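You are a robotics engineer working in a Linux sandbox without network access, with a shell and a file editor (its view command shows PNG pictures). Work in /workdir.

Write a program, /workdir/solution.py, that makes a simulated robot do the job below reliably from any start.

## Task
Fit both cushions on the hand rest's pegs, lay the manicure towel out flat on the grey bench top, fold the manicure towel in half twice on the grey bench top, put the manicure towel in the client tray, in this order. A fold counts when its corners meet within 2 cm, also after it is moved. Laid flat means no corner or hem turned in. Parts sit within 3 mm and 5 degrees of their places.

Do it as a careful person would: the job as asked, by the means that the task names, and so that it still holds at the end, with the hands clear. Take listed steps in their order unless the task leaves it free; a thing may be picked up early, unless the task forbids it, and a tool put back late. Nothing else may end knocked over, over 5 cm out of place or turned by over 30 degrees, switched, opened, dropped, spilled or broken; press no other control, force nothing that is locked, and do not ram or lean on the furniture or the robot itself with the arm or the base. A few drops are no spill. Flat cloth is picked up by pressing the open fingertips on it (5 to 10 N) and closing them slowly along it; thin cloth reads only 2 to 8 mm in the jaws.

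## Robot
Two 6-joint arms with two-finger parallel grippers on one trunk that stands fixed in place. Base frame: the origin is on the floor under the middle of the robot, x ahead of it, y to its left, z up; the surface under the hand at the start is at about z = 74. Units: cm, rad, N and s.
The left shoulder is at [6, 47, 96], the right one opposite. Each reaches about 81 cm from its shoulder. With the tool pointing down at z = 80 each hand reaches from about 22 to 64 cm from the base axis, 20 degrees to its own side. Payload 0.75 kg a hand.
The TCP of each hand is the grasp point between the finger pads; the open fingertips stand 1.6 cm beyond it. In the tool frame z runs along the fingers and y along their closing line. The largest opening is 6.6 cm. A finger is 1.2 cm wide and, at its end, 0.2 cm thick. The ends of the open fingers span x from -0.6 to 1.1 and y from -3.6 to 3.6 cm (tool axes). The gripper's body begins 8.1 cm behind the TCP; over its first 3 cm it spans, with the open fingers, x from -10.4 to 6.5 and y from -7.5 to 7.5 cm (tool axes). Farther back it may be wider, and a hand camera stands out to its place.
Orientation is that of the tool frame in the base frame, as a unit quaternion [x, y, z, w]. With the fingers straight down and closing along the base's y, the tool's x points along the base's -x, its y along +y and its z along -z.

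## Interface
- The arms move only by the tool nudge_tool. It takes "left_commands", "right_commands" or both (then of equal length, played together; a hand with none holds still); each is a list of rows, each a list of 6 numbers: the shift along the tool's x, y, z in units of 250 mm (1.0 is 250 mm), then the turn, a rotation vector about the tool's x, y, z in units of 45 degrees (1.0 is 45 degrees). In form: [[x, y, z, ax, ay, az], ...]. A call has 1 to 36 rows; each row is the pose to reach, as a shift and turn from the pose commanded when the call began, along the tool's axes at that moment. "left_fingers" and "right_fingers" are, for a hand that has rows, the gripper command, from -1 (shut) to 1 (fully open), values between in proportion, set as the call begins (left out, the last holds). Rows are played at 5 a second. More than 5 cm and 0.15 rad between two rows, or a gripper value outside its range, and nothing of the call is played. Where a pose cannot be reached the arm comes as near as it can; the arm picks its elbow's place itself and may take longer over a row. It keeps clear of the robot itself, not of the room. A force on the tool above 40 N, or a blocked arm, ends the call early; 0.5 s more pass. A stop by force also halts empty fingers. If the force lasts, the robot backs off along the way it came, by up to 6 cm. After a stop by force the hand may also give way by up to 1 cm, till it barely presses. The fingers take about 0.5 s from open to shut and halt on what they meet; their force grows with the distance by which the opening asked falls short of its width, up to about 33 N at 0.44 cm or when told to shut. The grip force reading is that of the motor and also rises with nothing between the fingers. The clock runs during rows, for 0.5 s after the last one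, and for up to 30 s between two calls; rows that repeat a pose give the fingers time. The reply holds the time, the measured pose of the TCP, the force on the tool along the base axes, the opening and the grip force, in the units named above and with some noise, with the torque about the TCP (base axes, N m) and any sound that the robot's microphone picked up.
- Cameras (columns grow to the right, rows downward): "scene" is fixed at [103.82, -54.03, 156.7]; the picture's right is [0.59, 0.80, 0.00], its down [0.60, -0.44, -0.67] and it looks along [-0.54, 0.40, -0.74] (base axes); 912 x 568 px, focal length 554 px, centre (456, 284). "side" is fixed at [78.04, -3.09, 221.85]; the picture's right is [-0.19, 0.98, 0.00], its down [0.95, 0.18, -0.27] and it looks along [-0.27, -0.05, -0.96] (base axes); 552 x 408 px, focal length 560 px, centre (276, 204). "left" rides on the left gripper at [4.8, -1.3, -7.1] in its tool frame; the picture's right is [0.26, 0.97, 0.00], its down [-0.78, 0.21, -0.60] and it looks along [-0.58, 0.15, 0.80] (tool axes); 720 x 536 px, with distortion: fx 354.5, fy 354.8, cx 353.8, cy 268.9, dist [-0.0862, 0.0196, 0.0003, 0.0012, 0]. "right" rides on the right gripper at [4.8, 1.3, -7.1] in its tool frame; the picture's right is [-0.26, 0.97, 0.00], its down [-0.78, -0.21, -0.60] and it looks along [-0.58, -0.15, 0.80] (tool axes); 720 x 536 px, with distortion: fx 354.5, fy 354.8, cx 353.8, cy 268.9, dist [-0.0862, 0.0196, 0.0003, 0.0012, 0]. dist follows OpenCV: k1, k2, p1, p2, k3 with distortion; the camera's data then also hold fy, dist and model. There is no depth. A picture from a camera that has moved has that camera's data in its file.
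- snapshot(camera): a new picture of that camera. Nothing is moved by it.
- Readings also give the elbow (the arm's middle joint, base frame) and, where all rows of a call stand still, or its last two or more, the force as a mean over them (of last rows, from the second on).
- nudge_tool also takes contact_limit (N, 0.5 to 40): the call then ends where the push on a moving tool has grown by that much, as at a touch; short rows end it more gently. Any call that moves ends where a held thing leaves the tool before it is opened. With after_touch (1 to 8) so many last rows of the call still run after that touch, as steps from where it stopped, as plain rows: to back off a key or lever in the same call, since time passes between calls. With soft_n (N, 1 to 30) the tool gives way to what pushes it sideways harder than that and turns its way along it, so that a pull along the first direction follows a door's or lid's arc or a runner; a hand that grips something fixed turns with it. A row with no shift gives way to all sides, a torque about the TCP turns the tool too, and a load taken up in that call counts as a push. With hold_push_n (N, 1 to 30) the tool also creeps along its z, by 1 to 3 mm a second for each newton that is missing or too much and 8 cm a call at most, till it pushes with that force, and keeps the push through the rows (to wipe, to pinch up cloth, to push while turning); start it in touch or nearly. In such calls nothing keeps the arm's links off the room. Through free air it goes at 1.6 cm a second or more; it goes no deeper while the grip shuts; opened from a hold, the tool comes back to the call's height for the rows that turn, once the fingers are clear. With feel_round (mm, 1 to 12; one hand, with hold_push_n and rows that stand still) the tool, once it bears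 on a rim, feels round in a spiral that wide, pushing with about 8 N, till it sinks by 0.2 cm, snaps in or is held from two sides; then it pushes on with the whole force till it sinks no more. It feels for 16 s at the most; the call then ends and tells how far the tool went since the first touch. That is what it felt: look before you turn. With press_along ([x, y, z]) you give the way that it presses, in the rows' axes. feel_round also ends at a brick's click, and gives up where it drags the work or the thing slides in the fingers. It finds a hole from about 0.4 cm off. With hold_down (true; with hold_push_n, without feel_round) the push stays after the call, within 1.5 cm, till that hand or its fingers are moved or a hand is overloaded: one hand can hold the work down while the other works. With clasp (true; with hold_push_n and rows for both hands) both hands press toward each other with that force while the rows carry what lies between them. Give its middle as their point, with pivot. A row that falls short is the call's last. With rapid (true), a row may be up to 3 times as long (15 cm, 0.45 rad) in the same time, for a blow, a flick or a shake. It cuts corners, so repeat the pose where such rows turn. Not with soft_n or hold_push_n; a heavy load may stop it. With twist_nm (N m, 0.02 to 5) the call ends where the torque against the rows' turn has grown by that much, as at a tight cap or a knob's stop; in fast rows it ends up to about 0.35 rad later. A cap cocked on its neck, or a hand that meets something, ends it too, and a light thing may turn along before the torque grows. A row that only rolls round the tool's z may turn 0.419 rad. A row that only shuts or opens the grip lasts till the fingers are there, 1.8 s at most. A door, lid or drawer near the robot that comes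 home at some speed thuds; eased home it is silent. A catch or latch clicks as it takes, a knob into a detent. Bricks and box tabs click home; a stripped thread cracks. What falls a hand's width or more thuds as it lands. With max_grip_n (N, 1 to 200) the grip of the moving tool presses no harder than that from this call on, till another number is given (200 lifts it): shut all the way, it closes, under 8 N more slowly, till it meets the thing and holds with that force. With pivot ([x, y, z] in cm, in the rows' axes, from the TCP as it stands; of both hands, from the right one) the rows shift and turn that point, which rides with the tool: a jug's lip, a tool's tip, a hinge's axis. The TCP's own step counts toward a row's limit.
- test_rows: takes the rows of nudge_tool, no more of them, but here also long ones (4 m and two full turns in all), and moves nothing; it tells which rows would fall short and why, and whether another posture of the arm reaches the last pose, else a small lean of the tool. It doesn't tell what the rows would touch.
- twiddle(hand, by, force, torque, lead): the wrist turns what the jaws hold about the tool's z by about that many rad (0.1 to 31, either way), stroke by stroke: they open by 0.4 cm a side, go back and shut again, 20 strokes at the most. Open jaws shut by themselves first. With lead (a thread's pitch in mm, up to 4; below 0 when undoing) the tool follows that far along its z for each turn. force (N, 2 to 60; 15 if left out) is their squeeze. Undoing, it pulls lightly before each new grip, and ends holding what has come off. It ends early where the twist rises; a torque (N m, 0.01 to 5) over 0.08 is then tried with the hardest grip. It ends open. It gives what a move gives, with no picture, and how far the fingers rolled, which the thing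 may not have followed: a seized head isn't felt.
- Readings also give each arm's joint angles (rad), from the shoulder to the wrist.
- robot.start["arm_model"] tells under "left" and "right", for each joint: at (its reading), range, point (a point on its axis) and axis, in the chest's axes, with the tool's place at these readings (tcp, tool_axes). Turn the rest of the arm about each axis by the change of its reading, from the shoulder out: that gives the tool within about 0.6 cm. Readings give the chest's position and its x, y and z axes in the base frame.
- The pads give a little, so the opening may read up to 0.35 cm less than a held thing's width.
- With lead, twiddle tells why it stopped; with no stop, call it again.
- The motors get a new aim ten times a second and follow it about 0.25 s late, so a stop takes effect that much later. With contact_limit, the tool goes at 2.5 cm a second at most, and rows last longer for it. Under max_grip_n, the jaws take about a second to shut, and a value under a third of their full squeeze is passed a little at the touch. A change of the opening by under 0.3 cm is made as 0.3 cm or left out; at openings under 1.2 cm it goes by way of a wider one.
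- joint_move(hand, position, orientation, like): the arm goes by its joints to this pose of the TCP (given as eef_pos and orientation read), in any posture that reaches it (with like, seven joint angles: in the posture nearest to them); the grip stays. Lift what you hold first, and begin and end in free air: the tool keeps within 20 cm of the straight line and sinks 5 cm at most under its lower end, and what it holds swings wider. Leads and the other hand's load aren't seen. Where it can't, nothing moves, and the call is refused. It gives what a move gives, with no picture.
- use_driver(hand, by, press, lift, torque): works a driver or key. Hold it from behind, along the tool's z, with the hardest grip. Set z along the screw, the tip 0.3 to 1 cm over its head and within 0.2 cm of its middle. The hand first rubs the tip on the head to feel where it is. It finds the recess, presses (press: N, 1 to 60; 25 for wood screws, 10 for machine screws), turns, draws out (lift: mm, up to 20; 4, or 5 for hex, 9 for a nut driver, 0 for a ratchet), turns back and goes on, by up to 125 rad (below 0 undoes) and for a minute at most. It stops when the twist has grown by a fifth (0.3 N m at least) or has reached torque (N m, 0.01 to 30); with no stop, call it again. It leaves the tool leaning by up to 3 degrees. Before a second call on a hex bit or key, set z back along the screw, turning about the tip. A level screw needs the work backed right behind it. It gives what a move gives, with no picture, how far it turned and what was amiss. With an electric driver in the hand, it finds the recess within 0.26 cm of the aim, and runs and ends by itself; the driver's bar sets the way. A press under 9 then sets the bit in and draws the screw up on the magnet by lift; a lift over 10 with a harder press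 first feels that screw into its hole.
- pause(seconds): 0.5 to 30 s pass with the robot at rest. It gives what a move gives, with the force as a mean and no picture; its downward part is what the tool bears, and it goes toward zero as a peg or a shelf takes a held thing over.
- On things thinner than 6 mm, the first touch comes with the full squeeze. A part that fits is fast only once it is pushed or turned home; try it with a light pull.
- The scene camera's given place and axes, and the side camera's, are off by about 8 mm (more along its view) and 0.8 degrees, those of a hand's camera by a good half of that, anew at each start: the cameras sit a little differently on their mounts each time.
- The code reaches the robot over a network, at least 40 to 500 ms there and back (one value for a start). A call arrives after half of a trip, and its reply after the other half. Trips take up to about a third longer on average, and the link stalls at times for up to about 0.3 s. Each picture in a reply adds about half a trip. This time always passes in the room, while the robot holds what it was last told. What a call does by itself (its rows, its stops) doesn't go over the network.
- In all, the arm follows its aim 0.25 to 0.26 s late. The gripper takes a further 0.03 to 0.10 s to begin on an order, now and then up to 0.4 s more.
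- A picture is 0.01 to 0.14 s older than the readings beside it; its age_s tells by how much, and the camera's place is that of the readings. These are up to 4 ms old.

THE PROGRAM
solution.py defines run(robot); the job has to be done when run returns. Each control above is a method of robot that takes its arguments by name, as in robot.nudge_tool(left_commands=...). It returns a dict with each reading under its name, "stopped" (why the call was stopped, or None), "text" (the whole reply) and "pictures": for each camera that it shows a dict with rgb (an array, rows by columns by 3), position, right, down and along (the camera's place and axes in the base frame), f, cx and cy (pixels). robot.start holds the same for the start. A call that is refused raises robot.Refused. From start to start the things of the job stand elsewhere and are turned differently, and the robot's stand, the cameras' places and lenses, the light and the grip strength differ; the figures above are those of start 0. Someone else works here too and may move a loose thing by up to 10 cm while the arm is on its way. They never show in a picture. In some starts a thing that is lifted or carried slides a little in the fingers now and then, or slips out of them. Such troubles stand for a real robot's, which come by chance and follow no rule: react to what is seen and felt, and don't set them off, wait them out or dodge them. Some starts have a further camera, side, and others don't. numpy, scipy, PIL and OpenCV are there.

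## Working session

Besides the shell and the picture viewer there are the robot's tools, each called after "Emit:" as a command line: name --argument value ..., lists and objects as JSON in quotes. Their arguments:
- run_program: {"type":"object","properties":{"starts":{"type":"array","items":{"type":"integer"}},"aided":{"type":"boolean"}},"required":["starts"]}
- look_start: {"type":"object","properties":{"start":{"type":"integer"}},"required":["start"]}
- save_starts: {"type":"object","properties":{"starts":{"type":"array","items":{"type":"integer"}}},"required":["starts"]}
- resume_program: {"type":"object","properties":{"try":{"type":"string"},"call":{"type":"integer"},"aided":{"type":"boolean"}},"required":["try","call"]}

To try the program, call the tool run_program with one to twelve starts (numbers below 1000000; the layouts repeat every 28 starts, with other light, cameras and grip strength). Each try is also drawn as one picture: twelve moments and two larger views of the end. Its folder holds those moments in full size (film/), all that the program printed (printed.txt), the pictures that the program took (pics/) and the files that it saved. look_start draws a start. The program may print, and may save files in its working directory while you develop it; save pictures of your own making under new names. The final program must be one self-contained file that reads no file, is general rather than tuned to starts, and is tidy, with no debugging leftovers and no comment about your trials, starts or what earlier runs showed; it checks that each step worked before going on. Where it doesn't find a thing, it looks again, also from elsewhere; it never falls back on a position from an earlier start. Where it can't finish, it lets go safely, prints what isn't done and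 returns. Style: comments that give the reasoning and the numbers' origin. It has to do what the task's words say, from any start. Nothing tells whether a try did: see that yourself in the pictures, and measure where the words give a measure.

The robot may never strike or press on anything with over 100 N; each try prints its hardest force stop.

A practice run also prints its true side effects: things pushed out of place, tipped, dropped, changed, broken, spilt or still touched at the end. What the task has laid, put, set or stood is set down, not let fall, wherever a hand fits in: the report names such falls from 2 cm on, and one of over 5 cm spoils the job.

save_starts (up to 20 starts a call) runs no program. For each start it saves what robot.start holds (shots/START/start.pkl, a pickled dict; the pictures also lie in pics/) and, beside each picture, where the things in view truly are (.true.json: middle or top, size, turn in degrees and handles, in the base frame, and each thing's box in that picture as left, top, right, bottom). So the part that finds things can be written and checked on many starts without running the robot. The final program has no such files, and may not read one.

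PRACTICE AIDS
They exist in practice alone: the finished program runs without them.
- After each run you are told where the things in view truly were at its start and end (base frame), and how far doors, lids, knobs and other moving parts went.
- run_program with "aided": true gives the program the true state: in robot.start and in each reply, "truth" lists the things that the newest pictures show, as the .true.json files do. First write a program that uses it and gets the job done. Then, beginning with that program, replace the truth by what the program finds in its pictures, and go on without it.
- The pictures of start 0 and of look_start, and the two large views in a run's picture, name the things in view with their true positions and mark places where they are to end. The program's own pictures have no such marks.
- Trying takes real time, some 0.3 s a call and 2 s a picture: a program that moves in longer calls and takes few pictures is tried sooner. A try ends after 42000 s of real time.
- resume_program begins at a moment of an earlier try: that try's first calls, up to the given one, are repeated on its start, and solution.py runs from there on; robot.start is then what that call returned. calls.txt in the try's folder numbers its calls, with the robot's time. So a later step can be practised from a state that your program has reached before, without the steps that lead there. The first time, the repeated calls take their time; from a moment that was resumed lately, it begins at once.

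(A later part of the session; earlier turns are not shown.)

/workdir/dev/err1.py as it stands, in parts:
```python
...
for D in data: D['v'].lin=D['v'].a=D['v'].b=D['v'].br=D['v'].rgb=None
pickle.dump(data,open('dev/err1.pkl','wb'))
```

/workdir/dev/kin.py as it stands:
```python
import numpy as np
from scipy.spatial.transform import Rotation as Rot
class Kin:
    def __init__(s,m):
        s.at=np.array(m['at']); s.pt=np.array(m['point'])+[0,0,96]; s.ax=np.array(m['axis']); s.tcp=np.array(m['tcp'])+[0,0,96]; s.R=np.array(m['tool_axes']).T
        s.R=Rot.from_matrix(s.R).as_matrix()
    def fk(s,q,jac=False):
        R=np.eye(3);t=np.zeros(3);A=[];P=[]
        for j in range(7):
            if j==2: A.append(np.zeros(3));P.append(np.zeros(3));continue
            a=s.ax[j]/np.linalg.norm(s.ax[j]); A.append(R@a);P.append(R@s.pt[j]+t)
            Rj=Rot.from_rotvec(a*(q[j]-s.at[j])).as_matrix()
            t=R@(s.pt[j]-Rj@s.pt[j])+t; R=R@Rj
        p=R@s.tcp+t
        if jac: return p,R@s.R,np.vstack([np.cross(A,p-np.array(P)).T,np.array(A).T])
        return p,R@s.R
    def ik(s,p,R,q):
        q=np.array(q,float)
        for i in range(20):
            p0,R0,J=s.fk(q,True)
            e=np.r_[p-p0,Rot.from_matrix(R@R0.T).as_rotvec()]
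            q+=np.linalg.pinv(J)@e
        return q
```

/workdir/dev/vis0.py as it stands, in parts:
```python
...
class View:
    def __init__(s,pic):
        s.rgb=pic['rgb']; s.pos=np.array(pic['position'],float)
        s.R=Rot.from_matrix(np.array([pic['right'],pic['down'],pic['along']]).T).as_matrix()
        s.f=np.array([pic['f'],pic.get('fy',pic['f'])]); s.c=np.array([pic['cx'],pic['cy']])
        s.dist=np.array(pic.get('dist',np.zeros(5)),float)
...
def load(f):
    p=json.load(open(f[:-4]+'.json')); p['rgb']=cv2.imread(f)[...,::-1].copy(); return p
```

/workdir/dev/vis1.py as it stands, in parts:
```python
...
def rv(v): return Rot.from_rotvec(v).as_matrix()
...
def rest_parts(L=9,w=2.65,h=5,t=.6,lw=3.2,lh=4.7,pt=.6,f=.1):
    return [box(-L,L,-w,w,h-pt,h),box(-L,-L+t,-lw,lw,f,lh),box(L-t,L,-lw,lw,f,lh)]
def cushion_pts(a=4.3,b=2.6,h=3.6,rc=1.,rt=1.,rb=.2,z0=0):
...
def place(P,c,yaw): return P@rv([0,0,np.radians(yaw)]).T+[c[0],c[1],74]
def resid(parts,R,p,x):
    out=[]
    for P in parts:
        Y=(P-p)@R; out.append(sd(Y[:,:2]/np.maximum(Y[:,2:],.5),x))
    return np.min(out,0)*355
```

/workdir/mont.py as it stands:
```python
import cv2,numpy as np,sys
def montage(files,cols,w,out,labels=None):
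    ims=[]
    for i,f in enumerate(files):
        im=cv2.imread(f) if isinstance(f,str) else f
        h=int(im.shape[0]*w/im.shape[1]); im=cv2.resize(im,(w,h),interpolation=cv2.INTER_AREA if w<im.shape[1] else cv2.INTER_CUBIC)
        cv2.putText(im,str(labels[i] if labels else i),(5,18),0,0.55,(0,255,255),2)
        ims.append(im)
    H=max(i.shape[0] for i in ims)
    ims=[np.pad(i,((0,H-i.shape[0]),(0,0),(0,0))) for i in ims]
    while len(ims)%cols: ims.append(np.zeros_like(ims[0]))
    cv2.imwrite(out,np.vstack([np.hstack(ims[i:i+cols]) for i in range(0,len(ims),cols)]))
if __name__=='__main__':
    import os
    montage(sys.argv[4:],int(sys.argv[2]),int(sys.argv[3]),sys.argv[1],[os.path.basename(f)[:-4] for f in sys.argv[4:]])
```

View /workdir/v/a.png

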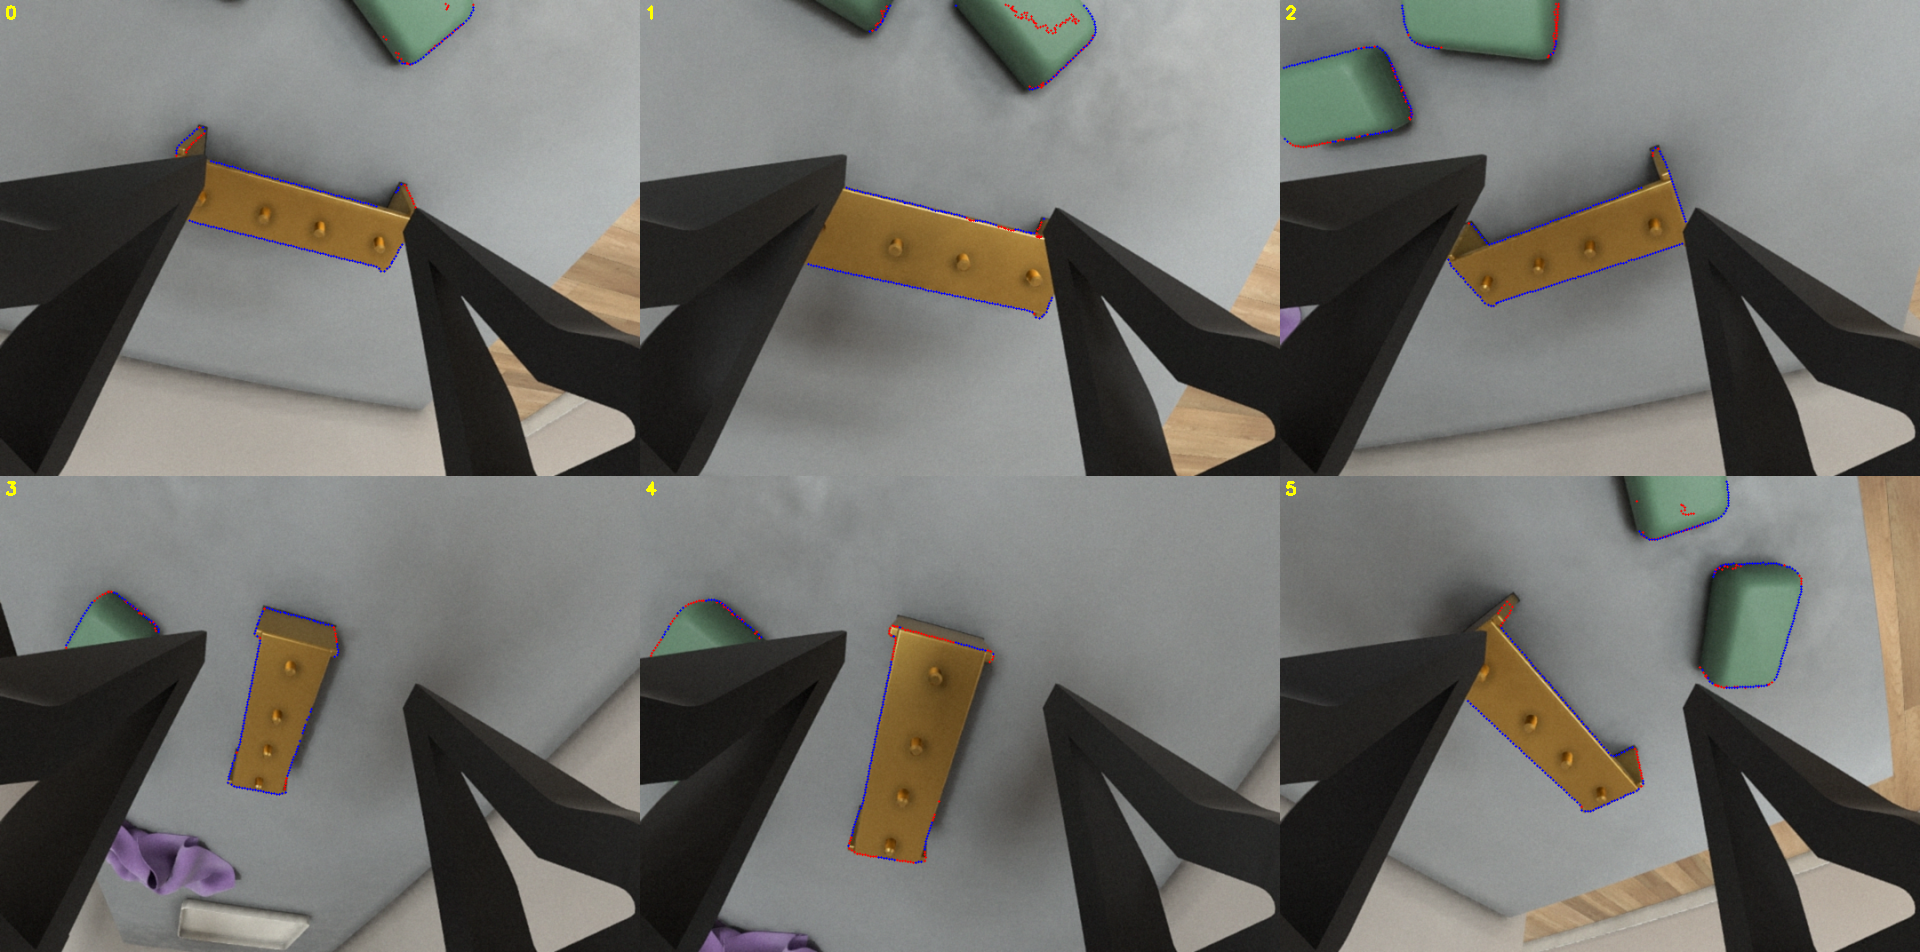

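```bash
cd /workdir; cat > dev/err2.py <<'E'
import sys; sys.path.insert(0,'dev')
from vis1 import *
from kin import Kin
np.set_printoptions(precision=2,suppress=True,linewidth=200)
data=pickle.load(open('dev/err1.pkl','rb'))
rp,cp=rest_parts(w=2.66,t=.5,pt=.4),cushion_pts(4.27,2.56,3.86,.92,1.44,.26)
S=[0,1,3,4,5,6]
def pose(D,x,mode):
    v=D['v']; q=np.array(D['s']['left_joint angles']); K=D['K']
    p,R,J=D['fk']; J=J[:,S]
    dq=x[:6].copy()
    # gravity torque proxies
    if 'g' in mode:
        # torque of weights at hand, wrist
        pw=p-12*R[:,2]
        Jc=J[:3]+np.cross(J[3:].T,pw-p).T
        tau=-Jc[2]/50
        dq=dq+x[12:18]*tau
    if 'b' in mode:
        dq=dq+x[18:24]*D['sg']
    d=J@dq; dR=rv(d[3:])
    Rc=dR@R@rv(x[6:9])@R.T@v.R; pc=p+d[:3]+dR@(v.pos-p+R@x[9:12])
    return Rc,pc
def res(D,R,p):
    return np.r_[resid([place(P,D['rest']['centre'],-90) for P in rp],R,p,D['xb']),resid([place(cp,c['centre'],c['yaw']) for c in D['cu']],R,p,D['xc'])]
for st in (2,9,12):
    DD=[D for D in data if D['st']==st]
    pq=None
    for D in DD:
        D['K']=Kin(D['model']['left']); q=np.array(D['s']['left_joint angles']); D['fk']=D['K'].fk(q,True)
        D['sg']=np.sign(q-(pq if pq is not None else D['K'].at))[S]; pq=q
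    x=np.zeros(24); 
    for mode in ('','g','gb'):
        sig=np.r_[[.05]*6,[.008]*3,[.3]*3,[.02]*6,[.005]*6]
        for fs in ((20,5,1) if mode=='' else (1,)):
            r=least_squares(lambda x:np.r_[np.concatenate([res(D,*pose(D,x,mode)) for D in DD]),x/sig],x,loss='cauchy',f_scale=fs,x_scale=sig,max_nfev=30); x=r.x
        print(st,repr(mode),'dq',np.degrees(x[:6]),'cam',np.degrees(x[6:9]),x[9:12],'g',np.degrees(x[12:18]),'b',np.degrees(x[18:]))
        print('    med',np.array([np.median(abs(res(D,*pose(D,x,mode)))) for D in DD]))
E
time python3 dev/err2.py
```

```text
2 '' dq [-0.   -0.1  -0.49  0.91  0.43 41.01] cam [-0.1   0.02 39.63] [-0.19  3.62  0.23] g [0. 0. 0. 0. 0. 0.] b [0. 0. 0. 0. 0. 0.]
    med [0.78 0.83 0.74 1.1  1.51 0.96 1.85 1.29 0.85 0.74 0.31 0.77]
2 'g' dq [-0.05 -0.85  0.47  0.98 -0.58  6.46] cam [-0.27  0.18  5.28] [ 0.29  0.57 -0.13] g [-0.    0.62 -0.16 -1.64 -5.   -0.  ] b [0. 0. 0. 0. 0. 0.]
    med [0.42 0.61 0.59 1.08 0.56 0.74 0.91 0.89 1.3  0.84 0.42 0.34]
2 'gb' dq [-0.05 -0.96  0.55  0.97 -0.42  1.1 ] cam [-0.18  0.21 -0.03] [ 0.2   0.14 -0.02] g [-0.    0.66 -0.49 -1.19 -3.59 -0.  ] b [ 0.03 -0.01 -0.04 -0.01 -0.06 -0.08]
    med [0.59 0.68 0.63 1.05 0.55 0.6  0.94 0.81 1.35 0.8  0.36 0.52]
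9 '' dq [ 1.73 -0.86  1.09 -2.99 -2.23  1.38] cam [ 0.58  0.14 -0.12] [ 0.18  0.21 -0.03] g [0. 0. 0. 0. 0. 0.] b [0. 0. 0. 0. 0. 0.]
    med [0.85 0.78 0.87 0.73 0.94 1.3  1.96 0.83 0.91 0.76 0.79 0.84]
9 'g' dq [ 1.64 -1.72  0.91 -2.96 -2.06 -6.89] cam [ 0.49  0.15 -8.31] [-0.01 -0.52 -0.01] g [ 0.    1.08  0.23  3.55 -0.03  0.  ] b [0. 0. 0. 0. 0. 0.]
    med [0.88 0.53 0.39 0.55 0.77 0.9  1.44 0.4  1.11 0.64 0.42 0.72]
9 'gb' dq [  1.59  -0.8    0.72  -2.92  -2.15 -10.86] cam [  0.51   0.03 -12.23] [-0.12 -0.81 -0.18] g [ 0.    0.37  0.48 -1.46 -2.03 -0.  ] b [ 0.04  0.08 -0.    0.01  0.01  0.12]
    med [0.96 0.44 0.46 0.72 0.7  0.74 1.29 0.48 0.79 0.67 0.53 0.78]
12 '' dq [ -1.08  -0.68   0.44   3.53  -0.41 -15.61] cam [  0.13   0.71 -16.47] [-0.48 -1.21  0.08] g [0. 0. 0. 0. 0. 0.] b [0. 0. 0. 0. 0. 0.]
    med [1.29 1.74 0.67 0.67 0.86 0.75 1.35 1.86 1.39 2.   0.71 1.04]
12 'g' dq [ -1.1   -1.24   0.93   3.56  -0.26 -12.84] cam [  0.03   0.88 -13.74] [-0.37 -1.05 -0.09] g [-0.    0.99 -1.28  3.09  1.55  0.  ] b [0. 0. 0. 0. 0. 0.]
    med [0.97 1.04 0.93 0.57 0.44 0.85 1.4  1.63 1.65 0.95 0.73 0.81]
12 'gb' dq [ -1.09  -2.57   2.15   3.46  -0.73 -30.42] cam [  0.19   1.05 -31.3 ] [-1.41 -2.21  0.33] g [ 0.    1.34 -2.32  2.85  5.04 -0.  ] b [ 0.06  0.02  0.07 -0.02  0.05 -0.08]
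    med [1.6  1.17 0.72 0.71 0.75 0.87 0.88 1.55 0.94 0.72 0.83 1.06]
real	0m20.116s
user	0m37.067s
sys	0m0.108s
```

```bash
cd /workdir; python3 - <<'E'
import sys; sys.path.insert(0,'/workdir/dev')
from kin import *
import pickle,json,cv2
np.set_printoptions(precision=3,suppress=True,linewidth=200)
s=[0,1,3,4,5,6]
for st in (2,9,12):
    d=pickle.load(open(f'/workdir/runs/005_start{st}/rec.pkl','rb'))
    K=Kin(d['start']['arm_model']['left']); L=[];T=[]
    for i,r in enumerate(d['rec'][12:]):
        q=np.array(r['s']['left_joint angles']); p,R,J=K.fk(q,True)
        qc=K.ik(*r['cmd'],q)
        L.append((qc-q)[s]); T.append((J.T@np.r_[np.array(r['s']['left_wrist_force'])/100,r['s']['left_ft_torque']])[s])
    L=np.array(L);T=np.array(T)
    print(st,'lag range',np.percentile(L,[8,92],axis=0).ravel()*1000)
    print('  tau range',np.percentile(T,[8,92],axis=0).ravel())
    print('  kp',np.array([np.polyfit(L[:,j],T[:,j],1)[0] for j in range(6)]),'corr',np.array([np.corrcoef(L[:,j],T[:,j])[0,1] for j in range(6)]))
def rect(c,a,b,yaw,n=12):
    t=np.linspace(-1,1,n); P=np.r_[np.c_[t*a,t*0+b],np.c_[t*a,t*0-b],np.c_[t*0+a,t*b],np.c_[t*0-a,t*b]]
    R=Rot.from_euler('z',yaw,degrees=True).as_matrix()[:2,:2]; return P@R.T+c
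def sdb(P,c,a,b,yaw):
    R=Rot.from_euler('z',yaw,degrees=True).as_matrix()[:2,:2]; Q=abs((P-c)@R)-[a,b]
    return np.linalg.norm(np.maximum(Q,0),axis=-1)+np.minimum(Q.max(-1),0)
for st in range(28):
    T={t['name']:t for t in json.load(open(f'shots/{st}/pics/000_scene.true.json'))['things']}
    x0=T['grey bench top']['top'][0]-29; tr=T['tray']; re=T['hand rest']
    O=np.r_[rect(tr['top'][:2],11,14,tr['yaw'],30),rect(re['centre'][:2],9,3.2,-90)]
    out=[]
    for yaw in (0,10,20,30,45,-10,-20):
        hx=13*np.cos(np.radians(yaw))+18*abs(np.sin(np.radians(yaw)))
        cx=max(x0+1.5,26)+hx
        ys=np.arange(-28,15,.5); cl=[sdb(O,[cx,y],13,18,yaw).min() for y in ys]
        out.append(f'{yaw}:{max(cl):.1f}@{ys[np.argmax(cl)]:.0f}')
    print(st,x0,*out)
E
```

```text
2 lag range [  58.527  -29.93  -133.148   -9.62     8.047  233.407   98.587   79.899   -0.572   -8.408   52.215  275.65 ]
  tau range [-0.41  -0.493 -3.962 -0.238 -2.493 -0.046  0.445  1.963  4.076  0.189  2.488  0.033]
  kp [ -0.673   3.116 -20.774 -43.792  39.626  -0.19 ] corr [-0.03   0.133 -0.285 -0.208  0.285 -0.087]
9 lag range [ -3.304 -14.007  -9.618  -8.273 -10.462  -0.164   2.902  17.284  10.156   0.694   3.35    6.73 ]
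  tau range [-0.342 -0.492 -3.31  -0.203 -2.276 -0.06   0.357  1.271  3.411  0.234  2.022  0.052]
  kp [ -63.805    3.668 -328.28     1.408   55.341   -8.91 ] corr [-0.591  0.065 -0.875  0.025  0.175 -0.66 ]
12 lag range [ -2.542 -15.833 -13.391  -9.39   -0.503   2.47    5.435  13.02    5.95   -1.384  10.104  10.36 ]
  tau range [-0.331 -0.827 -3.645 -0.175 -2.393 -0.067  0.539  1.826  3.882  0.329  1.958  0.052]
  kp [ -67.429    4.678 -379.216  -18.797  -18.189   -8.462] corr [-0.563  0.055 -0.931 -0.25  -0.042 -0.708]
0 34.0 0:5.2@-8 10:3.5@-8 20:2.6@-8 30:2.2@-9 45:3.2@-9 -10:5.9@-8 -20:4.7@-8
1 24.0 0:8.5@-16 10:7.5@-17 20:7.6@-18 30:5.9@-18 45:4.8@-16 -10:7.7@-15 -20:6.5@-15
2 29.0 0:5.0@-8 10:3.6@-8 20:2.1@-8 30:0.9@-8 45:1.8@-7 -10:4.4@-6 -20:3.1@-6
3 24.0 0:4.8@-12 10:4.2@-14 20:3.6@-14 30:2.0@-14 45:1.4@-12 -10:4.0@-12 -20:3.1@-12
4 29.0 0:7.5@-20 10:7.2@-22 20:6.1@-22 30:4.6@-22 45:4.1@-20 -10:6.9@-19 -20:5.7@-19
5 29.0 0:1.4@-4 10:-0.3@-4 20:-1.3@-4 30:-1.8@-4 45:-1.1@-3 -10:0.5@-2 -20:-0.4@-2
6 29.0 0:3.4@-1 10:2.1@-2 20:2.0@-3 30:1.4@-3 45:0.6@-0 -10:2.7@0 -20:1.9@0
7 19.0 0:7.5@-10 10:6.0@-10 20:4.5@-10 30:3.7@-10 45:4.0@-10 -10:6.5@-10 -20:4.7@-10
8 24.0 0:3.3@-1 10:2.0@-2 20:0.6@-2 30:-0.3@-1 45:1.1@-2 -10:3.4@-0 -20:2.2@-0
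9 19.0 0:3.0@-6 10:1.4@-6 20:0.6@-6 30:0.1@-6 45:0.6@-7 -10:3.3@-6 -20:1.5@-6
10 24.0 0:1.8@0 10:0.3@0 20:-1.1@0 30:-1.4@0 45:-0.6@0 -10:1.4@2 -20:0.3@2
11 24.0 0:2.7@-0 10:2.4@-2 20:0.6@-2 30:-0.3@-1 45:-0.4@0 -10:1.9@1 -20:0.8@1
12 24.0 0:2.4@0 10:0.5@0 20:-0.3@-0 30:-0.3@-1 45:0.7@-2 -10:2.9@0 -20:2.1@-0
13 29.0 0:4.5@-7 10:3.5@-8 20:1.7@-8 30:0.9@-8 45:1.4@-6 -10:3.8@-6 -20:2.5@-6
14 14.0 0:7.8@-6 10:8.3@-6 20:6.9@-6 30:5.7@-5 45:4.2@-5 -10:6.0@-5 -20:4.6@-6
15 29.0 0:6.5@-14 10:4.8@-14 20:3.6@-14 30:3.4@-15 45:4.3@-16 -10:7.2@-14 -20:5.7@-14
16 24.0 0:5.9@-4 10:4.5@-4 20:2.7@-4 30:2.0@-4 45:2.9@-4 -10:5.8@-3 -20:4.6@-3
17 29.0 0:2.1@-5 10:0.2@-5 20:-0.2@-6 30:-0.3@-6 45:0.9@-6 -10:3.0@-6 -20:1.9@-5
18 29.0 0:5.6@-8 10:5.5@-10 20:4.5@-10 30:2.9@-10 45:2.3@-8 -10:4.9@-7 -20:3.8@-7
19 24.0 0:2.5@-5 10:1.0@-6 20:-0.6@-6 30:-1.1@-5 45:-0.5@-4 -10:1.5@-4 -20:0.3@-4
20 24.0 0:2.0@-5 10:1.1@-6 20:-0.6@-5 30:-1.1@-5 45:-0.7@-4 -10:1.4@-4 -20:0.3@-4
21 29.0 0:5.0@-8 10:3.5@-8 20:1.7@-8 30:1.9@-8 45:3.2@-9 -10:5.4@-8 -20:4.7@-8
22 24.0 0:3.5@-11 10:1.7@-12 20:0.4@-12 30:0.2@-12 45:1.4@-12 -10:3.9@-12 -20:2.7@-11
23 24.0 0:3.5@-11 10:2.5@-12 20:0.6@-12 30:-0.2@-12 45:0.2@-10 -10:2.5@-10 -20:1.3@-10
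24 24.0 0:5.8@-4 10:5.2@-5 20:4.4@-6 30:2.9@-4 45:2.2@-4 -10:5.0@-2 -20:4.0@-2
25 24.0 0:1.5@1 10:1.0@-0 20:0.6@-2 30:-0.2@-2 45:-1.1@2 -10:0.9@2 -20:0.2@2
26 29.0 0:7.0@-20 10:6.6@-22 20:6.1@-22 30:4.4@-21 45:3.5@-20 -10:6.2@-18 -20:5.2@-18
27 24.0 0:1.7@-10 10:0.3@-10 20:-1.0@-10 30:-1.4@-10 45:-0.9@-9 -10:0.9@-8 -20:-0.1@-8
```

```bash
cd /workdir; mkdir -p src; cat > src/10_head.py <<'E'
"""Fit two cushions on a hand rest, spread a towel, fold it twice and put it in the tray.

Units are cm, rad and N unless a name says degrees; all places are in the base frame.
"""
from collections import namedtuple

import cv2
import numpy as np
from scipy.ndimage import gaussian_filter1d, map_coordinates
from scipy.spatial.transform import Rotation

HANDS = ("left", "right")
BENCH_Z = 74.0          # given height of the work surface
TIP = 1.6               # given: the fingertips stand this far beyond the TCP
MAX_OPENING = 6.6       # given

# Sizes of the things, measured in close pictures of them.
REST_HALF = (9.0, 3.2)  # half length and half width over the legs
PLATE_TOP = 5.0         # the plate's height over the bench
PEG_HEIGHT = 1.2
SEAT_OFFSET = 4.5       # from the rest's middle to the middle of each pair of pegs
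CUSHION = (8.6, 5.2, 3.6)
TOWEL_LONG, TOWEL_SHORT = 36.0, 26.0
TRAY_HALF = (11.0, 14.0)
TRAY_RIM, TRAY_FLOOR = 2.2, 0.4


class Failed(Exception):
    """A step did not work; the text says what was seen."""


E
cat > src/20_geometry.py <<'E'
# ---------------------------------------------------------------- geometry

UP = np.array([0.0, 0.0, 1.0])


class Pose(namedtuple("Pose", "p R")):
    """A place and a rotation matrix."""

    def __matmul__(self, other):
        return Pose(self.p + self.R @ other.p, self.R @ other.R)

    def inverse(self):
        return Pose(-self.R.T @ self.p, self.R.T)

    def apply(self, points):
        return np.asarray(points, float) @ self.R.T + self.p

    def shifted(self, by):
        return Pose(self.p + by, self.R)

    def towards(self, other, share):
        turn = rotvec(self.R.T @ other.R)
        return Pose(self.p + share * (other.p - self.p), self.R @ rotation(share * turn))


def rotation(vector):
    return cv2.Rodrigues(np.asarray(vector, float))[0]


def rotvec(matrix):
    return Rotation.from_matrix(matrix).as_rotvec()


def about_y(angle):
    c, s = np.cos(angle), np.sin(angle)
    return np.array([[c, 0, s], [0, 1, 0], [-s, 0, c]])


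def about_z(angle):
    c, s = np.cos(angle), np.sin(angle)
    return np.array([[c, -s, 0], [s, c, 0], [0, 0, 1]])


def small_pose(six):
    """The pose given by a shift and a rotation vector."""
    return Pose(np.asarray(six[:3], float), rotation(six[3:]))


def flat_pose(place, z=BENCH_Z):
    """The pose of a thing that stands at (x, y, yaw)."""
    return Pose(np.array([place[0], place[1], z]), about_z(place[2]))


def tool_axes(heading, lean=0.0):
    """Fingers down, then leaning by `lean` toward `heading`, the way the hand camera looks.

    The closing line stays level, so both fingertips meet a level surface together.
    """
    return about_z(heading) @ about_y(np.pi - lean)


def tip_pose(point, axes):
    """The TCP pose that puts the middle between the fingertips at a point."""
    return Pose(np.asarray(point, float) - TIP * axes[:, 2], axes)


def at_height(xy, height):
    return np.array([xy[0], xy[1], BENCH_Z + height])


def norm(vector):
    return np.linalg.norm(vector, axis=-1)


def unit(vector):
    return vector / np.maximum(norm(vector), 1e-9)[..., None]


def direction(angle):
    return np.array([np.cos(angle), np.sin(angle)])


def angle_of(vector):
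    return np.arctan2(vector[1], vector[0])


def wrap(angle, period=2 * np.pi):
    return (angle + period / 2) % period - period / 2


def grid(*axes):
    return np.stack(np.meshgrid(*axes, indexing="ij"), -1).reshape(-1, len(axes)).astype(float)


def box_distance(points, half):
    """Signed distance of points from a box round the origin."""
    beyond = np.abs(points) - half
    return norm(np.maximum(beyond, 0)) + np.minimum(beyond.max(-1), 0)


def hull_distance(corners, points):
    """Signed distance of 2-D points from the convex hull of some corners."""
    hull = corners[cv2.convexHull(corners.astype(np.float32), returnPoints=False)[:, 0]]
    edges = np.roll(hull, -1, 0) - hull
    normals = unit(np.c_[edges[:, 1], -edges[:, 0]])
    return (points @ normals.T - (hull * normals).sum(1)).max(1)


def robust_fit(groups, values, priors, scales, rounds=6):
    """Gauss-Newton fit with Cauchy weights; changes the blocks named in `priors`.

    groups: (names, function) pairs, the function giving residuals for `values`.
    priors: name -> (mean, spread).  scales: the residual sizes still trusted, coarse to fine.
    """
    span, size = {}, 0
    for name in priors:
        span[name] = slice(size, size + len(values[name]))
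        size += len(values[name])
    mean = np.concatenate([np.broadcast_to(priors[n][0], len(values[n])) for n in priors])
    spread = np.concatenate([np.broadcast_to(priors[n][1], len(values[n])) for n in priors])
    for scale in scales:
        for _ in range(rounds):
            now = np.concatenate([values[n] for n in priors])
            normal, slope = np.diag(spread ** -2.0), (now - mean) / spread ** 2
            for names, function in groups:
                misfit = function(values, scale)
                columns, jacobian = [], []
                for name in (n for n in names if n in span):
                    for k in range(len(values[name])):
                        nudged = values[name].copy()
                        nudged[k] += 1e-5
                        change = (function({**values, name: nudged}, scale) - misfit) / 1e-5
                        jacobian.append(np.where(np.abs(change) < 1e4, change, 0))
                        columns.append(span[name].start + k)
                if not columns or not len(misfit):
                    continue
                # Points of one outline share their errors: it counts as 20 points at most.
                weight = min(1, 20 / len(misfit)) / (scale ** 2 + misfit ** 2)
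                jacobian = np.array(jacobian)
                normal[np.ix_(columns, columns)] += (jacobian * weight) @ jacobian.T
                slope[columns] += (jacobian * weight) @ misfit
            step = -np.linalg.solve(normal, slope)
            for name in priors:
                values[name] = values[name] + step[span[name]]
            if step @ normal @ step < 0.01:
                break


E
cat > src/30_arm.py <<'E'
# ---------------------------------------------------------------- the arms

# How far each joint (waist to wrist roll) stays behind its command, a little under what
# the joint readings show, so that making up for it does not overshoot.
FRICTION = 0.85 * np.array([0.0035, 0.015, 0.0097, 0.0045, 0.006, 0.0037])
ROW_SHIFT, ROW_TURN = 3.2, 0.10     # the limits of 5 cm and 0.15 rad, less room for FRICTION
MAX_ROWS = 36


class Arm:
    """Closed-form kinematics of one arm, and the state of its command."""

    def __init__(self, name, start):
        self.name = name
        model = start["arm_model"][name]
        points = np.array(model["point"])
        self.shoulder = points[1] + start["chest position"]
        upper = points[3] - points[1]
        self.upper, self.fore = norm(upper), norm(points[5] - points[3])
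        self.hand = norm(model["tcp"] - points[5])
        self.bend = np.arctan2(norm(upper[:2]), upper[2]) - model["at"][1]
        self.limits = np.delete(np.array(model["range"]), 2, axis=0)
        self.update(start)
        self.mount = self.read.inverse() @ camera_pose(start["pictures"][name])
        self.aim = self.joints(self.read)   # the joint readings last asked for
        self.lag = np.zeros(6)              # what the command adds to them against friction
        self.pressing = False               # True while something keeps the tool from its aim

    def update(self, reply):
        self.read = Pose(np.array(reply[self.name + "_eef_pos"]),
                         Rotation.from_quat(reply[self.name + "_orientation"]).as_matrix())
        self.opening = reply[self.name + "_opening"]
        self.force = np.array(reply[self.name + "_wrist_force"])

    def links(self, q):
        """Elbow, wrist and tool pose at joint angles q."""
        plane = about_z(q[0])
        elbow = self.shoulder + self.upper * plane @ about_y(q[1] + self.bend)[:, 2]
        forearm = plane @ about_y(q[1] + q[2])
        wrist = elbow + self.fore * forearm[:, 2]
        axes = forearm @ about_z(q[3]) @ about_y(q[4]) @ about_z(q[5])
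        return elbow, wrist, Pose(wrist + self.hand * axes[:, 2], axes)

    def pose_at(self, q):
        return self.links(q)[2]

    def joints(self, pose):
        """Joint angles for a pose, elbow up; the arm is stretched toward one out of reach."""
        to_wrist = pose.p - self.hand * pose.R[:, 2] - self.shoulder
        span = min(norm(to_wrist), self.upper + self.fore - 1e-6)
        slope = np.arctan2(norm(to_wrist[:2]), to_wrist[2])
        spread = (self.upper ** 2 - self.fore ** 2) / span
        upper = slope - np.arccos(np.clip((span + spread) / (2 * self.upper), -1, 1))
        fore = slope + np.arccos(np.clip((span - spread) / (2 * self.fore), -1, 1))
        waist, shoulder = angle_of(to_wrist), upper - self.bend
        wrist = (about_z(waist) @ about_y(fore)).T @ pose.R
        return np.array([waist, shoulder, fore - shoulder, angle_of(wrist[:2, 2]),
                         np.arccos(np.clip(wrist[2, 2], -1, 1)),
                         np.arctan2(wrist[2, 1], -wrist[2, 0])])

    def joint_errors(self, q, errors):
        """True minus read joint angles: six offsets, and sag of shoulder and elbow."""
        reach = np.sin(q[1] + self.bend) * self.upper + np.sin(q[1] + q[2]) * self.fore
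        return errors[:6] + np.array([0, errors[6], errors[7], 0, 0, 0]) * (reach - 50) / 50

    def true_pose(self, read, errors):
        q = self.joints(read)
        return self.pose_at(q + self.joint_errors(q, errors))

    def ease(self, pose):
        """How comfortably the arm holds a pose: below 0 it cannot, from 1 on with room to spare."""
        q = self.joints(pose)
        stretch = self.upper + self.fore - norm(pose.p - self.hand * pose.R[:, 2] - self.shoulder)
        room = np.minimum(q - self.limits[:, 0], self.limits[:, 1] - q).min()
        # Near a straight wrist (q[4] = 0) the forearm would have to spin, so that is kept off.
        return min((stretch - 1.0) / 3.0, (room - 0.15) / 0.2, (q[4] - 0.2) / 0.3,
                   (1.9 - abs(q[3])) / 0.6)


E
cat > src/40_vision.py <<'E'
# ---------------------------------------------------------------- pictures

# A colour's excess over grey as a weighted sum of red, green and blue.  It is linear, so
# its half-way point across a blurred edge is the edge itself.
TINTS = {"cushion": (-0.6, 1.0, -0.4), "brass": (0.5, 0.5, -1.0), "towel": (0.4, -1.0, 0.6)}
DARK = 58       # fingers and deep shadows stay under this brightness; the bench is over 100
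WORK_AREA = grid(np.arange(36, 70), np.arange(-60, 40), [BENCH_Z])  # mostly bare bench


def camera_pose(picture):
    axes = np.array([picture["right"], picture["down"], picture["along"]]).T
    return Pose(np.array(picture["position"], float), Rotation.from_matrix(axes).as_matrix())


class View:
    """One picture with its lens, its pose and its colours balanced on the grey bench."""

    def __init__(self, camera, picture, grey=None):
        self.camera = camera
        self.given = self.pose = camera_pose(picture)
        self.focal = np.array([picture["f"], picture.get("fy", picture["f"])])
        self.centre = np.array([picture["cx"], picture["cy"]])
        self.dist = np.array(picture.get("dist", np.zeros(5)), float)
        rgb = np.asarray(picture["rgb"], np.float32)
        self.size = np.array(rgb.shape[1::-1])
        self.grey = self.bench_colour(rgb) if grey is None else grey
        self.rgb = rgb / self.grey
        smooth = cv2.GaussianBlur(self.rgb, (0, 0), 1.0)
        self.brightness = smooth.mean(-1)
        # Log ratios to green do not change with shade; the 6 calms the noise in the dark.
        logs = np.log(smooth + 6)
        self.red, self.blue = logs[..., 0] - logs[..., 1], logs[..., 2] - logs[..., 1]

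    def bench_colour(self, rgb):
        pixels, seen = self.pixels(WORK_AREA)
        u, v = pixels[seen].round().astype(int).T
        colours = cv2.GaussianBlur(rgb, (0, 0), 1.5)[v, u]
        colours = colours[colours.mean(1) > DARK]
        if len(colours) < 100:
            return np.ones(3, np.float32)
        return np.median(colours / colours.mean(1, keepdims=True), 0)

    def distort(self, ideal):
        k1, k2, p1, p2, k3 = self.dist
        x, y = ideal[..., 0], ideal[..., 1]
        r2 = np.minimum(x * x + y * y, 4)
        gain = 1 + r2 * (k1 + r2 * (k2 + r2 * k3))
        return np.stack([x * gain + 2 * p1 * x * y + p2 * (r2 + 2 * x * x),
                         y * gain + p1 * (r2 + 2 * y * y) + 2 * p2 * x * y], -1)

    def ideal(self, pixels):
        """Pixels as x/z and y/z of their rays, free of distortion."""
        seen = (np.asarray(pixels, float) - self.centre) / self.focal
        ideal = seen.copy()
        for _ in range(8):
            ideal += seen - self.distort(ideal)
        return ideal

    def pixels(self, points):
        """Where points show, and whether that is inside the picture."""
        local = self.pose.inverse().apply(points)
        pixels = self.distort(local[..., :2] / np.maximum(local[..., 2:], 1e-3))
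        pixels = pixels * self.focal + self.centre
        return pixels, (local[..., 2] > 0) & ((pixels >= 1) & (pixels < self.size - 2)).all(-1)

    def rays(self, pixels):
        ideal = self.ideal(pixels)
        return np.concatenate([ideal, np.ones_like(ideal[..., :1])], -1) @ self.pose.R.T

    def on_plane(self, pixels, height):
        """x and y of what pixels show, if it lies at a height over the bench."""
        rays = self.rays(pixels)
        drop = (BENCH_Z + height - self.pose.p[2]) / np.minimum(rays[..., 2:], -1e-3)
        return (self.pose.p + rays * drop)[..., :2]

    def mask(self, kind):
        """Pixels of one material; the bounds lie about half way from grey to its colour.

        As (red, blue) the towel is near (0.2, 0.33), a cushion (-0.29, -0.18), brass
        (0.25, -0.72) and the wooden floor (0.16, -0.26).
        """
        if kind == "towel":
            found = (self.red + self.blue > 0.22) & (self.blue > 0.1)
        elif kind == "cushion":
            found = (self.red < -0.08) & (self.blue < -0.03) & (self.red + self.blue < -0.16)
            found &= self.red < 0.6 * self.blue
        else:
            found = self.blue + 0.6 * self.red < -0.27
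        return cv2.morphologyEx(found.astype(np.uint8), cv2.MORPH_OPEN, np.ones((3, 3), np.uint8))

    def contours(self, kind):
        found = cv2.findContours(self.mask(kind), cv2.RETR_EXTERNAL, cv2.CHAIN_APPROX_NONE)[0]
        return [c[:, 0].astype(float) for c in found if len(c) >= 30]

    def outline(self, kind, contour):
        """A contour moved onto the colour edge, and which of its points are true edges.

        Points next to a finger, a deep shadow or the picture's border are not.
        """
        points = gaussian_filter1d(contour, 1.5, axis=0, mode="wrap")
        along = unit(np.roll(points, -2, 0) - np.roll(points, 2, 0))
        outward = np.c_[-along[:, 1], along[:, 0]]
        steps = np.arange(-5, 5.1, 0.5)
        across = points[:, None] + steps[:, None] * outward[:, None]
        tint = cv2.GaussianBlur(self.rgb @ np.float32(TINTS[kind]), (0, 0), 0.7)
        middles = (steps[1:] + steps[:-1]) / 2
        fall = np.maximum(-np.diff(sample(tint, across)), 0) * np.exp(-(middles / 4) ** 2)
        fall = np.maximum(fall - 0.4 * fall.max(1, keepdims=True), 0)
        offset = (fall * middles).sum(1) / (fall.sum(1) + 1e-9)
        true = sample(self.brightness, across[:, -1]) > DARK
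        true &= ((points > 4) & (points < self.size - 5)).all(1)
        return points + offset[:, None] * outward, true

    def edge_points(self, kind, contours):
        """Up to about 200 true edge points of some contours, in ideal coordinates."""
        outlines = [self.outline(kind, contour) for contour in contours]
        points = np.concatenate([np.zeros((0, 2))] + [p[true] for p, true in outlines])
        return self.ideal(points[::1 + len(points) // 200])


def sample(image, pixels):
    return map_coordinates(image, [pixels[..., 1], pixels[..., 0]], order=1, mode="nearest")


def rest_shape():
    """Plate and legs as boxes; the legs stand 3 mm lower than the plate, on 1 mm of felt."""
    length, width = REST_HALF
    legs = [grid([end * (length - 0.55), end * length], [-width, width], [0.1, PLATE_TOP - 0.3])
            for end in (-1, 1)]
    return [grid([-length, length], [-2.66, 2.66], [PLATE_TOP - 0.45, PLATE_TOP])] + legs


def cushion_shape():
    """A box with rounded corners and a domed top, as fitted to its outline."""
    half, height, corner, top, foot = np.array([4.27, 2.56]), 3.86, 0.92, 1.44, 0.26
    quarter = np.linspace(0, np.pi / 2, 5)
    rings = [(top * (1 - np.cos(a)), height - top * (1 - np.sin(a))) for a in quarter]
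    rings += [(0, foot), (foot, 0)]
    points = [np.r_[sign * (half - corner + (corner - inset) * direction(a)), z]
              for inset, z in rings for a in quarter for sign in grid([-1, 1], [-1, 1])]
    return [np.array(points)]


REST_SHAPE, CUSHION_SHAPE = rest_shape(), cushion_shape()


def outline_misfit(shape, in_camera, points, scale):
    """Distances, in hand-camera pixels, of edge points from the outline of convex parts."""
    distances = []
    for part in shape:
        local = in_camera.apply(part)
        distances.append(hull_distance(local[:, :2] / np.maximum(local[:, 2:], 0.5), points))
    distances = 355 * np.array(distances)
    if scale > 2:
        return distances.min(0)
    # Close to the fit any part's edge will do: a leg's face can mirror the bench and vanish.
    return distances[np.abs(distances).argmin(0), np.arange(len(points))]


E
cat > dev/fing.py <<'E'
import sys,pickle,glob
for f in sorted(glob.glob('src/[1-4]*.py')): exec(open(f).read())
np.set_printoptions(precision=3,suppress=True,linewidth=200)
from mont import montage
ims=[]
for s in range(6):
    d=pickle.load(open(f'shots/{s}/start.pkl','rb'))
    for h in HANDS:
        a=Arm(h,d); q=a.joints(a.read)
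        if s<2: print(h,q,d[h+'_joint angles'],a.mount.p,a.upper,a.fore,a.hand,a.bend,d['pictures'][h]['f'],d['pictures'][h]['dist'])
        v=View(h,d['pictures'][h]); v.pose=a.mount
        im=cv2.resize(np.clip(v.rgb*1.5,0,255).astype(np.uint8)[...,::-1],None,fx=2,fy=2,interpolation=cv2.INTER_CUBIC)
        for P in grid([-.6,.6],[-3.5,-3.3,3.3,3.5],[1.6]):
            u=v.pixels(P)[0]*2+.5; cv2.circle(im,tuple(u.round().astype(int)),2,(0,0,255),-1)
        ims.append(im[280:680,300:1140])
montage(ims[:6],2,840,'v/a.png')
E
PYTHONPATH=. python3 dev/fing.py
```

```text
Traceback (most recent call last):
  File "/workdir/dev/fing.py", line 2, in <module>
    for f in sorted(glob.glob('src/[1-4]*.py')): exec(open(f).read())
                                                 ~~~~^^^^^^^^^^^^^^^^
  File "<string>", line 7, in <module>
ModuleNotFoundError: No module named 'cv2'
```

View /workdir/v/a.png

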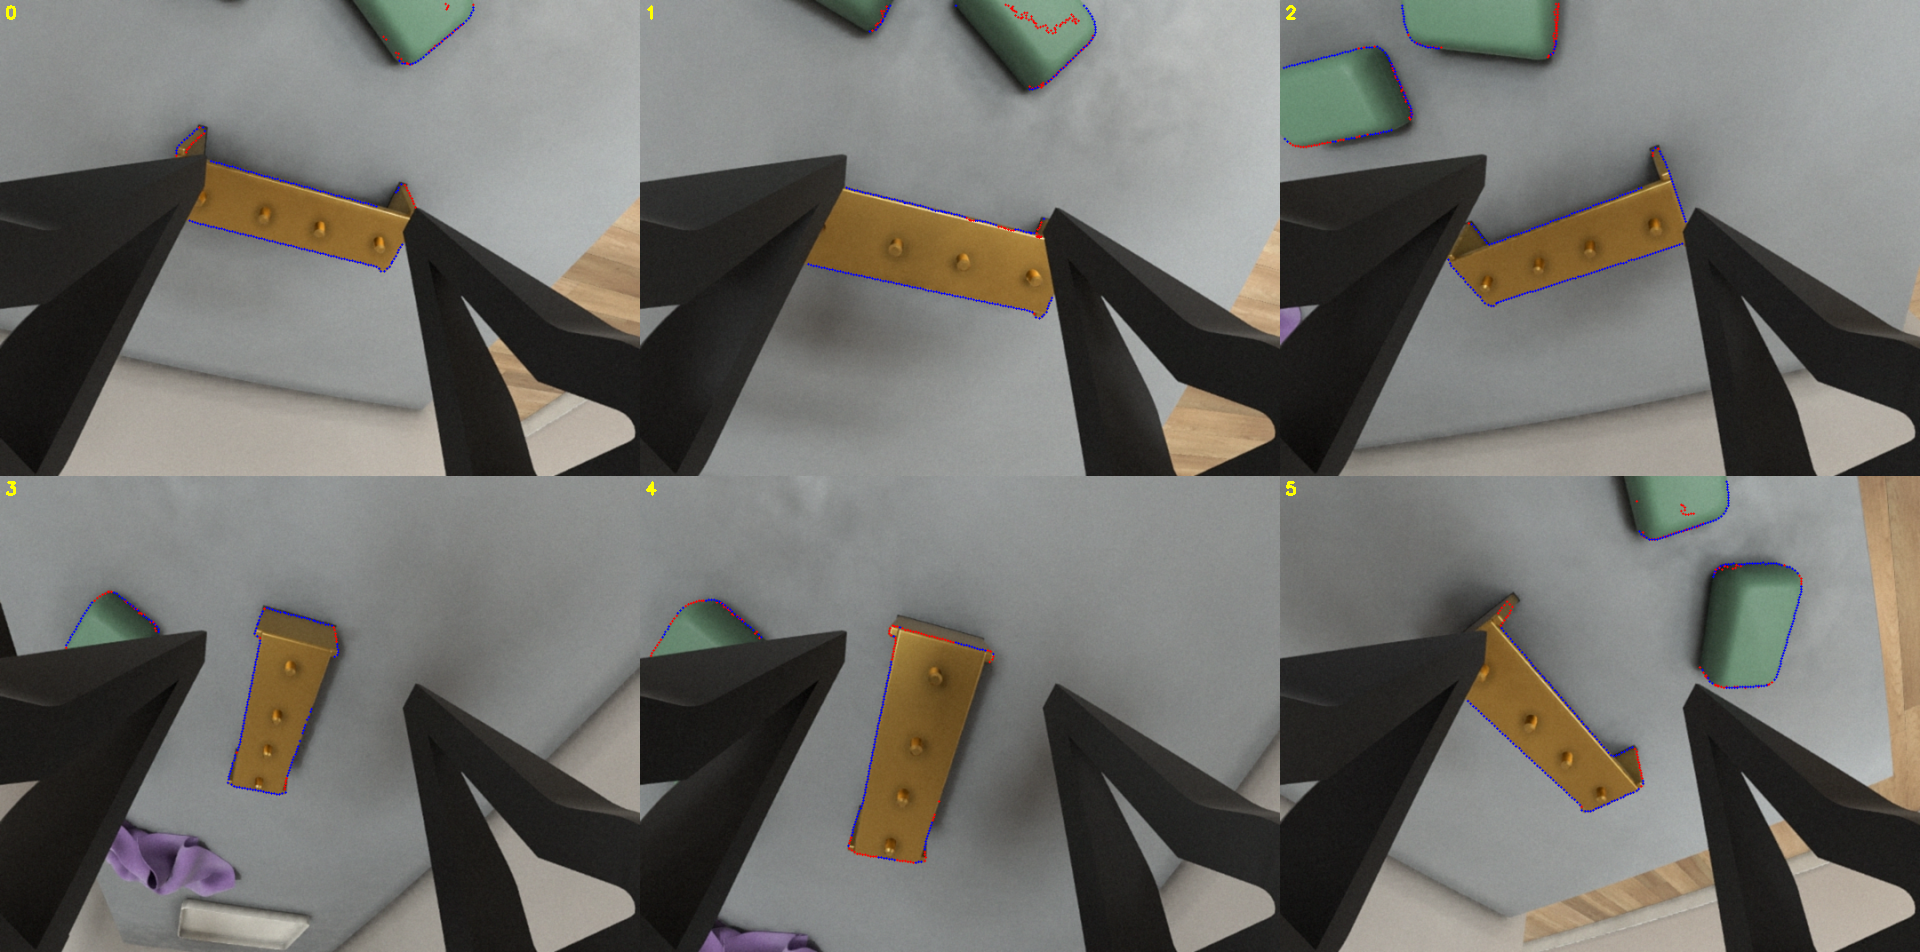

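```bash
cd /workdir; cp mont.py dev/mont.py; cat > dev/ld.py <<'E'
import sys,pickle,glob,json,os,time
for _f in sorted(glob.glob('/workdir/src/[1-9]*.py')): exec(compile(open(_f).read(),_f,'exec'))
np.set_printoptions(precision=2,suppress=True,linewidth=200)
from mont import montage
def load(f):
    p=json.load(open(f[:-4]+'.json')); p['rgb']=cv2.imread(f)[...,::-1].copy(); return p
def start(s): return pickle.load(open(f'/workdir/shots/{s}/start.pkl','rb'))
def truth(s):
    T=[]
    for f in glob.glob(f'/workdir/shots/{s}/pics/*.true.json'):
        for t in json.load(open(f))['things']:
            t.pop('box',None)
            if t not in T: T.append(t)
    return T
def bgr(v,g=1): return np.clip(v.rgb*g,0,255).astype(np.uint8)[...,::-1].copy()
def dots(im,u,c,r=1):
    for x in np.atleast_2d(u): 
        if np.all(abs(x)<1e4): cv2.circle(im,tuple(np.round(x).astype(int)),r,c,-1)
E
sed -i '1,4d' dev/fing.py; sed -i '1i from ld import *' dev/fing.py; rm v/a.png; python3 dev/fing.py
```

```text
left [-0.91  0.31  1.42  0.    1.43 -0.91] [0.908, 0.309, 0.0, 1.414, 0.0, 1.431, 0.904] [ 4.76 -1.24 -7.16] 30.588288608550826 29.998338287311846 19.97164239615761 0.19588135018809666 354.5 [-0.09  0.02  0.    0.    0.  ]
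right [0.72 0.17 1.52 0.   1.47 0.72] [0.717, 0.168, 0.0, 1.518, 0.003, 1.466, 0.716] [ 4.79  1.24 -7.1 ] 30.585025747904808 30.002036597537842 19.971204270148558 0.19580197418563075 354.5 [-0.09  0.02  0.    0.    0.  ]
left [-0.94  0.44  1.1   0.    1.61 -0.94] [0.937, 0.443, 0.0, 1.101, 0.0, 1.609, 0.937] [ 4.78 -1.3  -7.14] 30.58131128647037 29.997663242326055 19.971424586143073 0.19606692636923184 354.5 [-0.09  0.02  0.    0.    0.  ]
right [0.68 0.03 1.43 0.   1.69 0.68] [0.684, 0.031, 0.0, 1.431, -0.002, 1.689, 0.682] [ 4.86  1.33 -7.05] 30.585586474677907 29.99890331328797 19.971131665481554 0.19606683241935557 354.5 [-0.09  0.02  0.    0.    0.  ]
```

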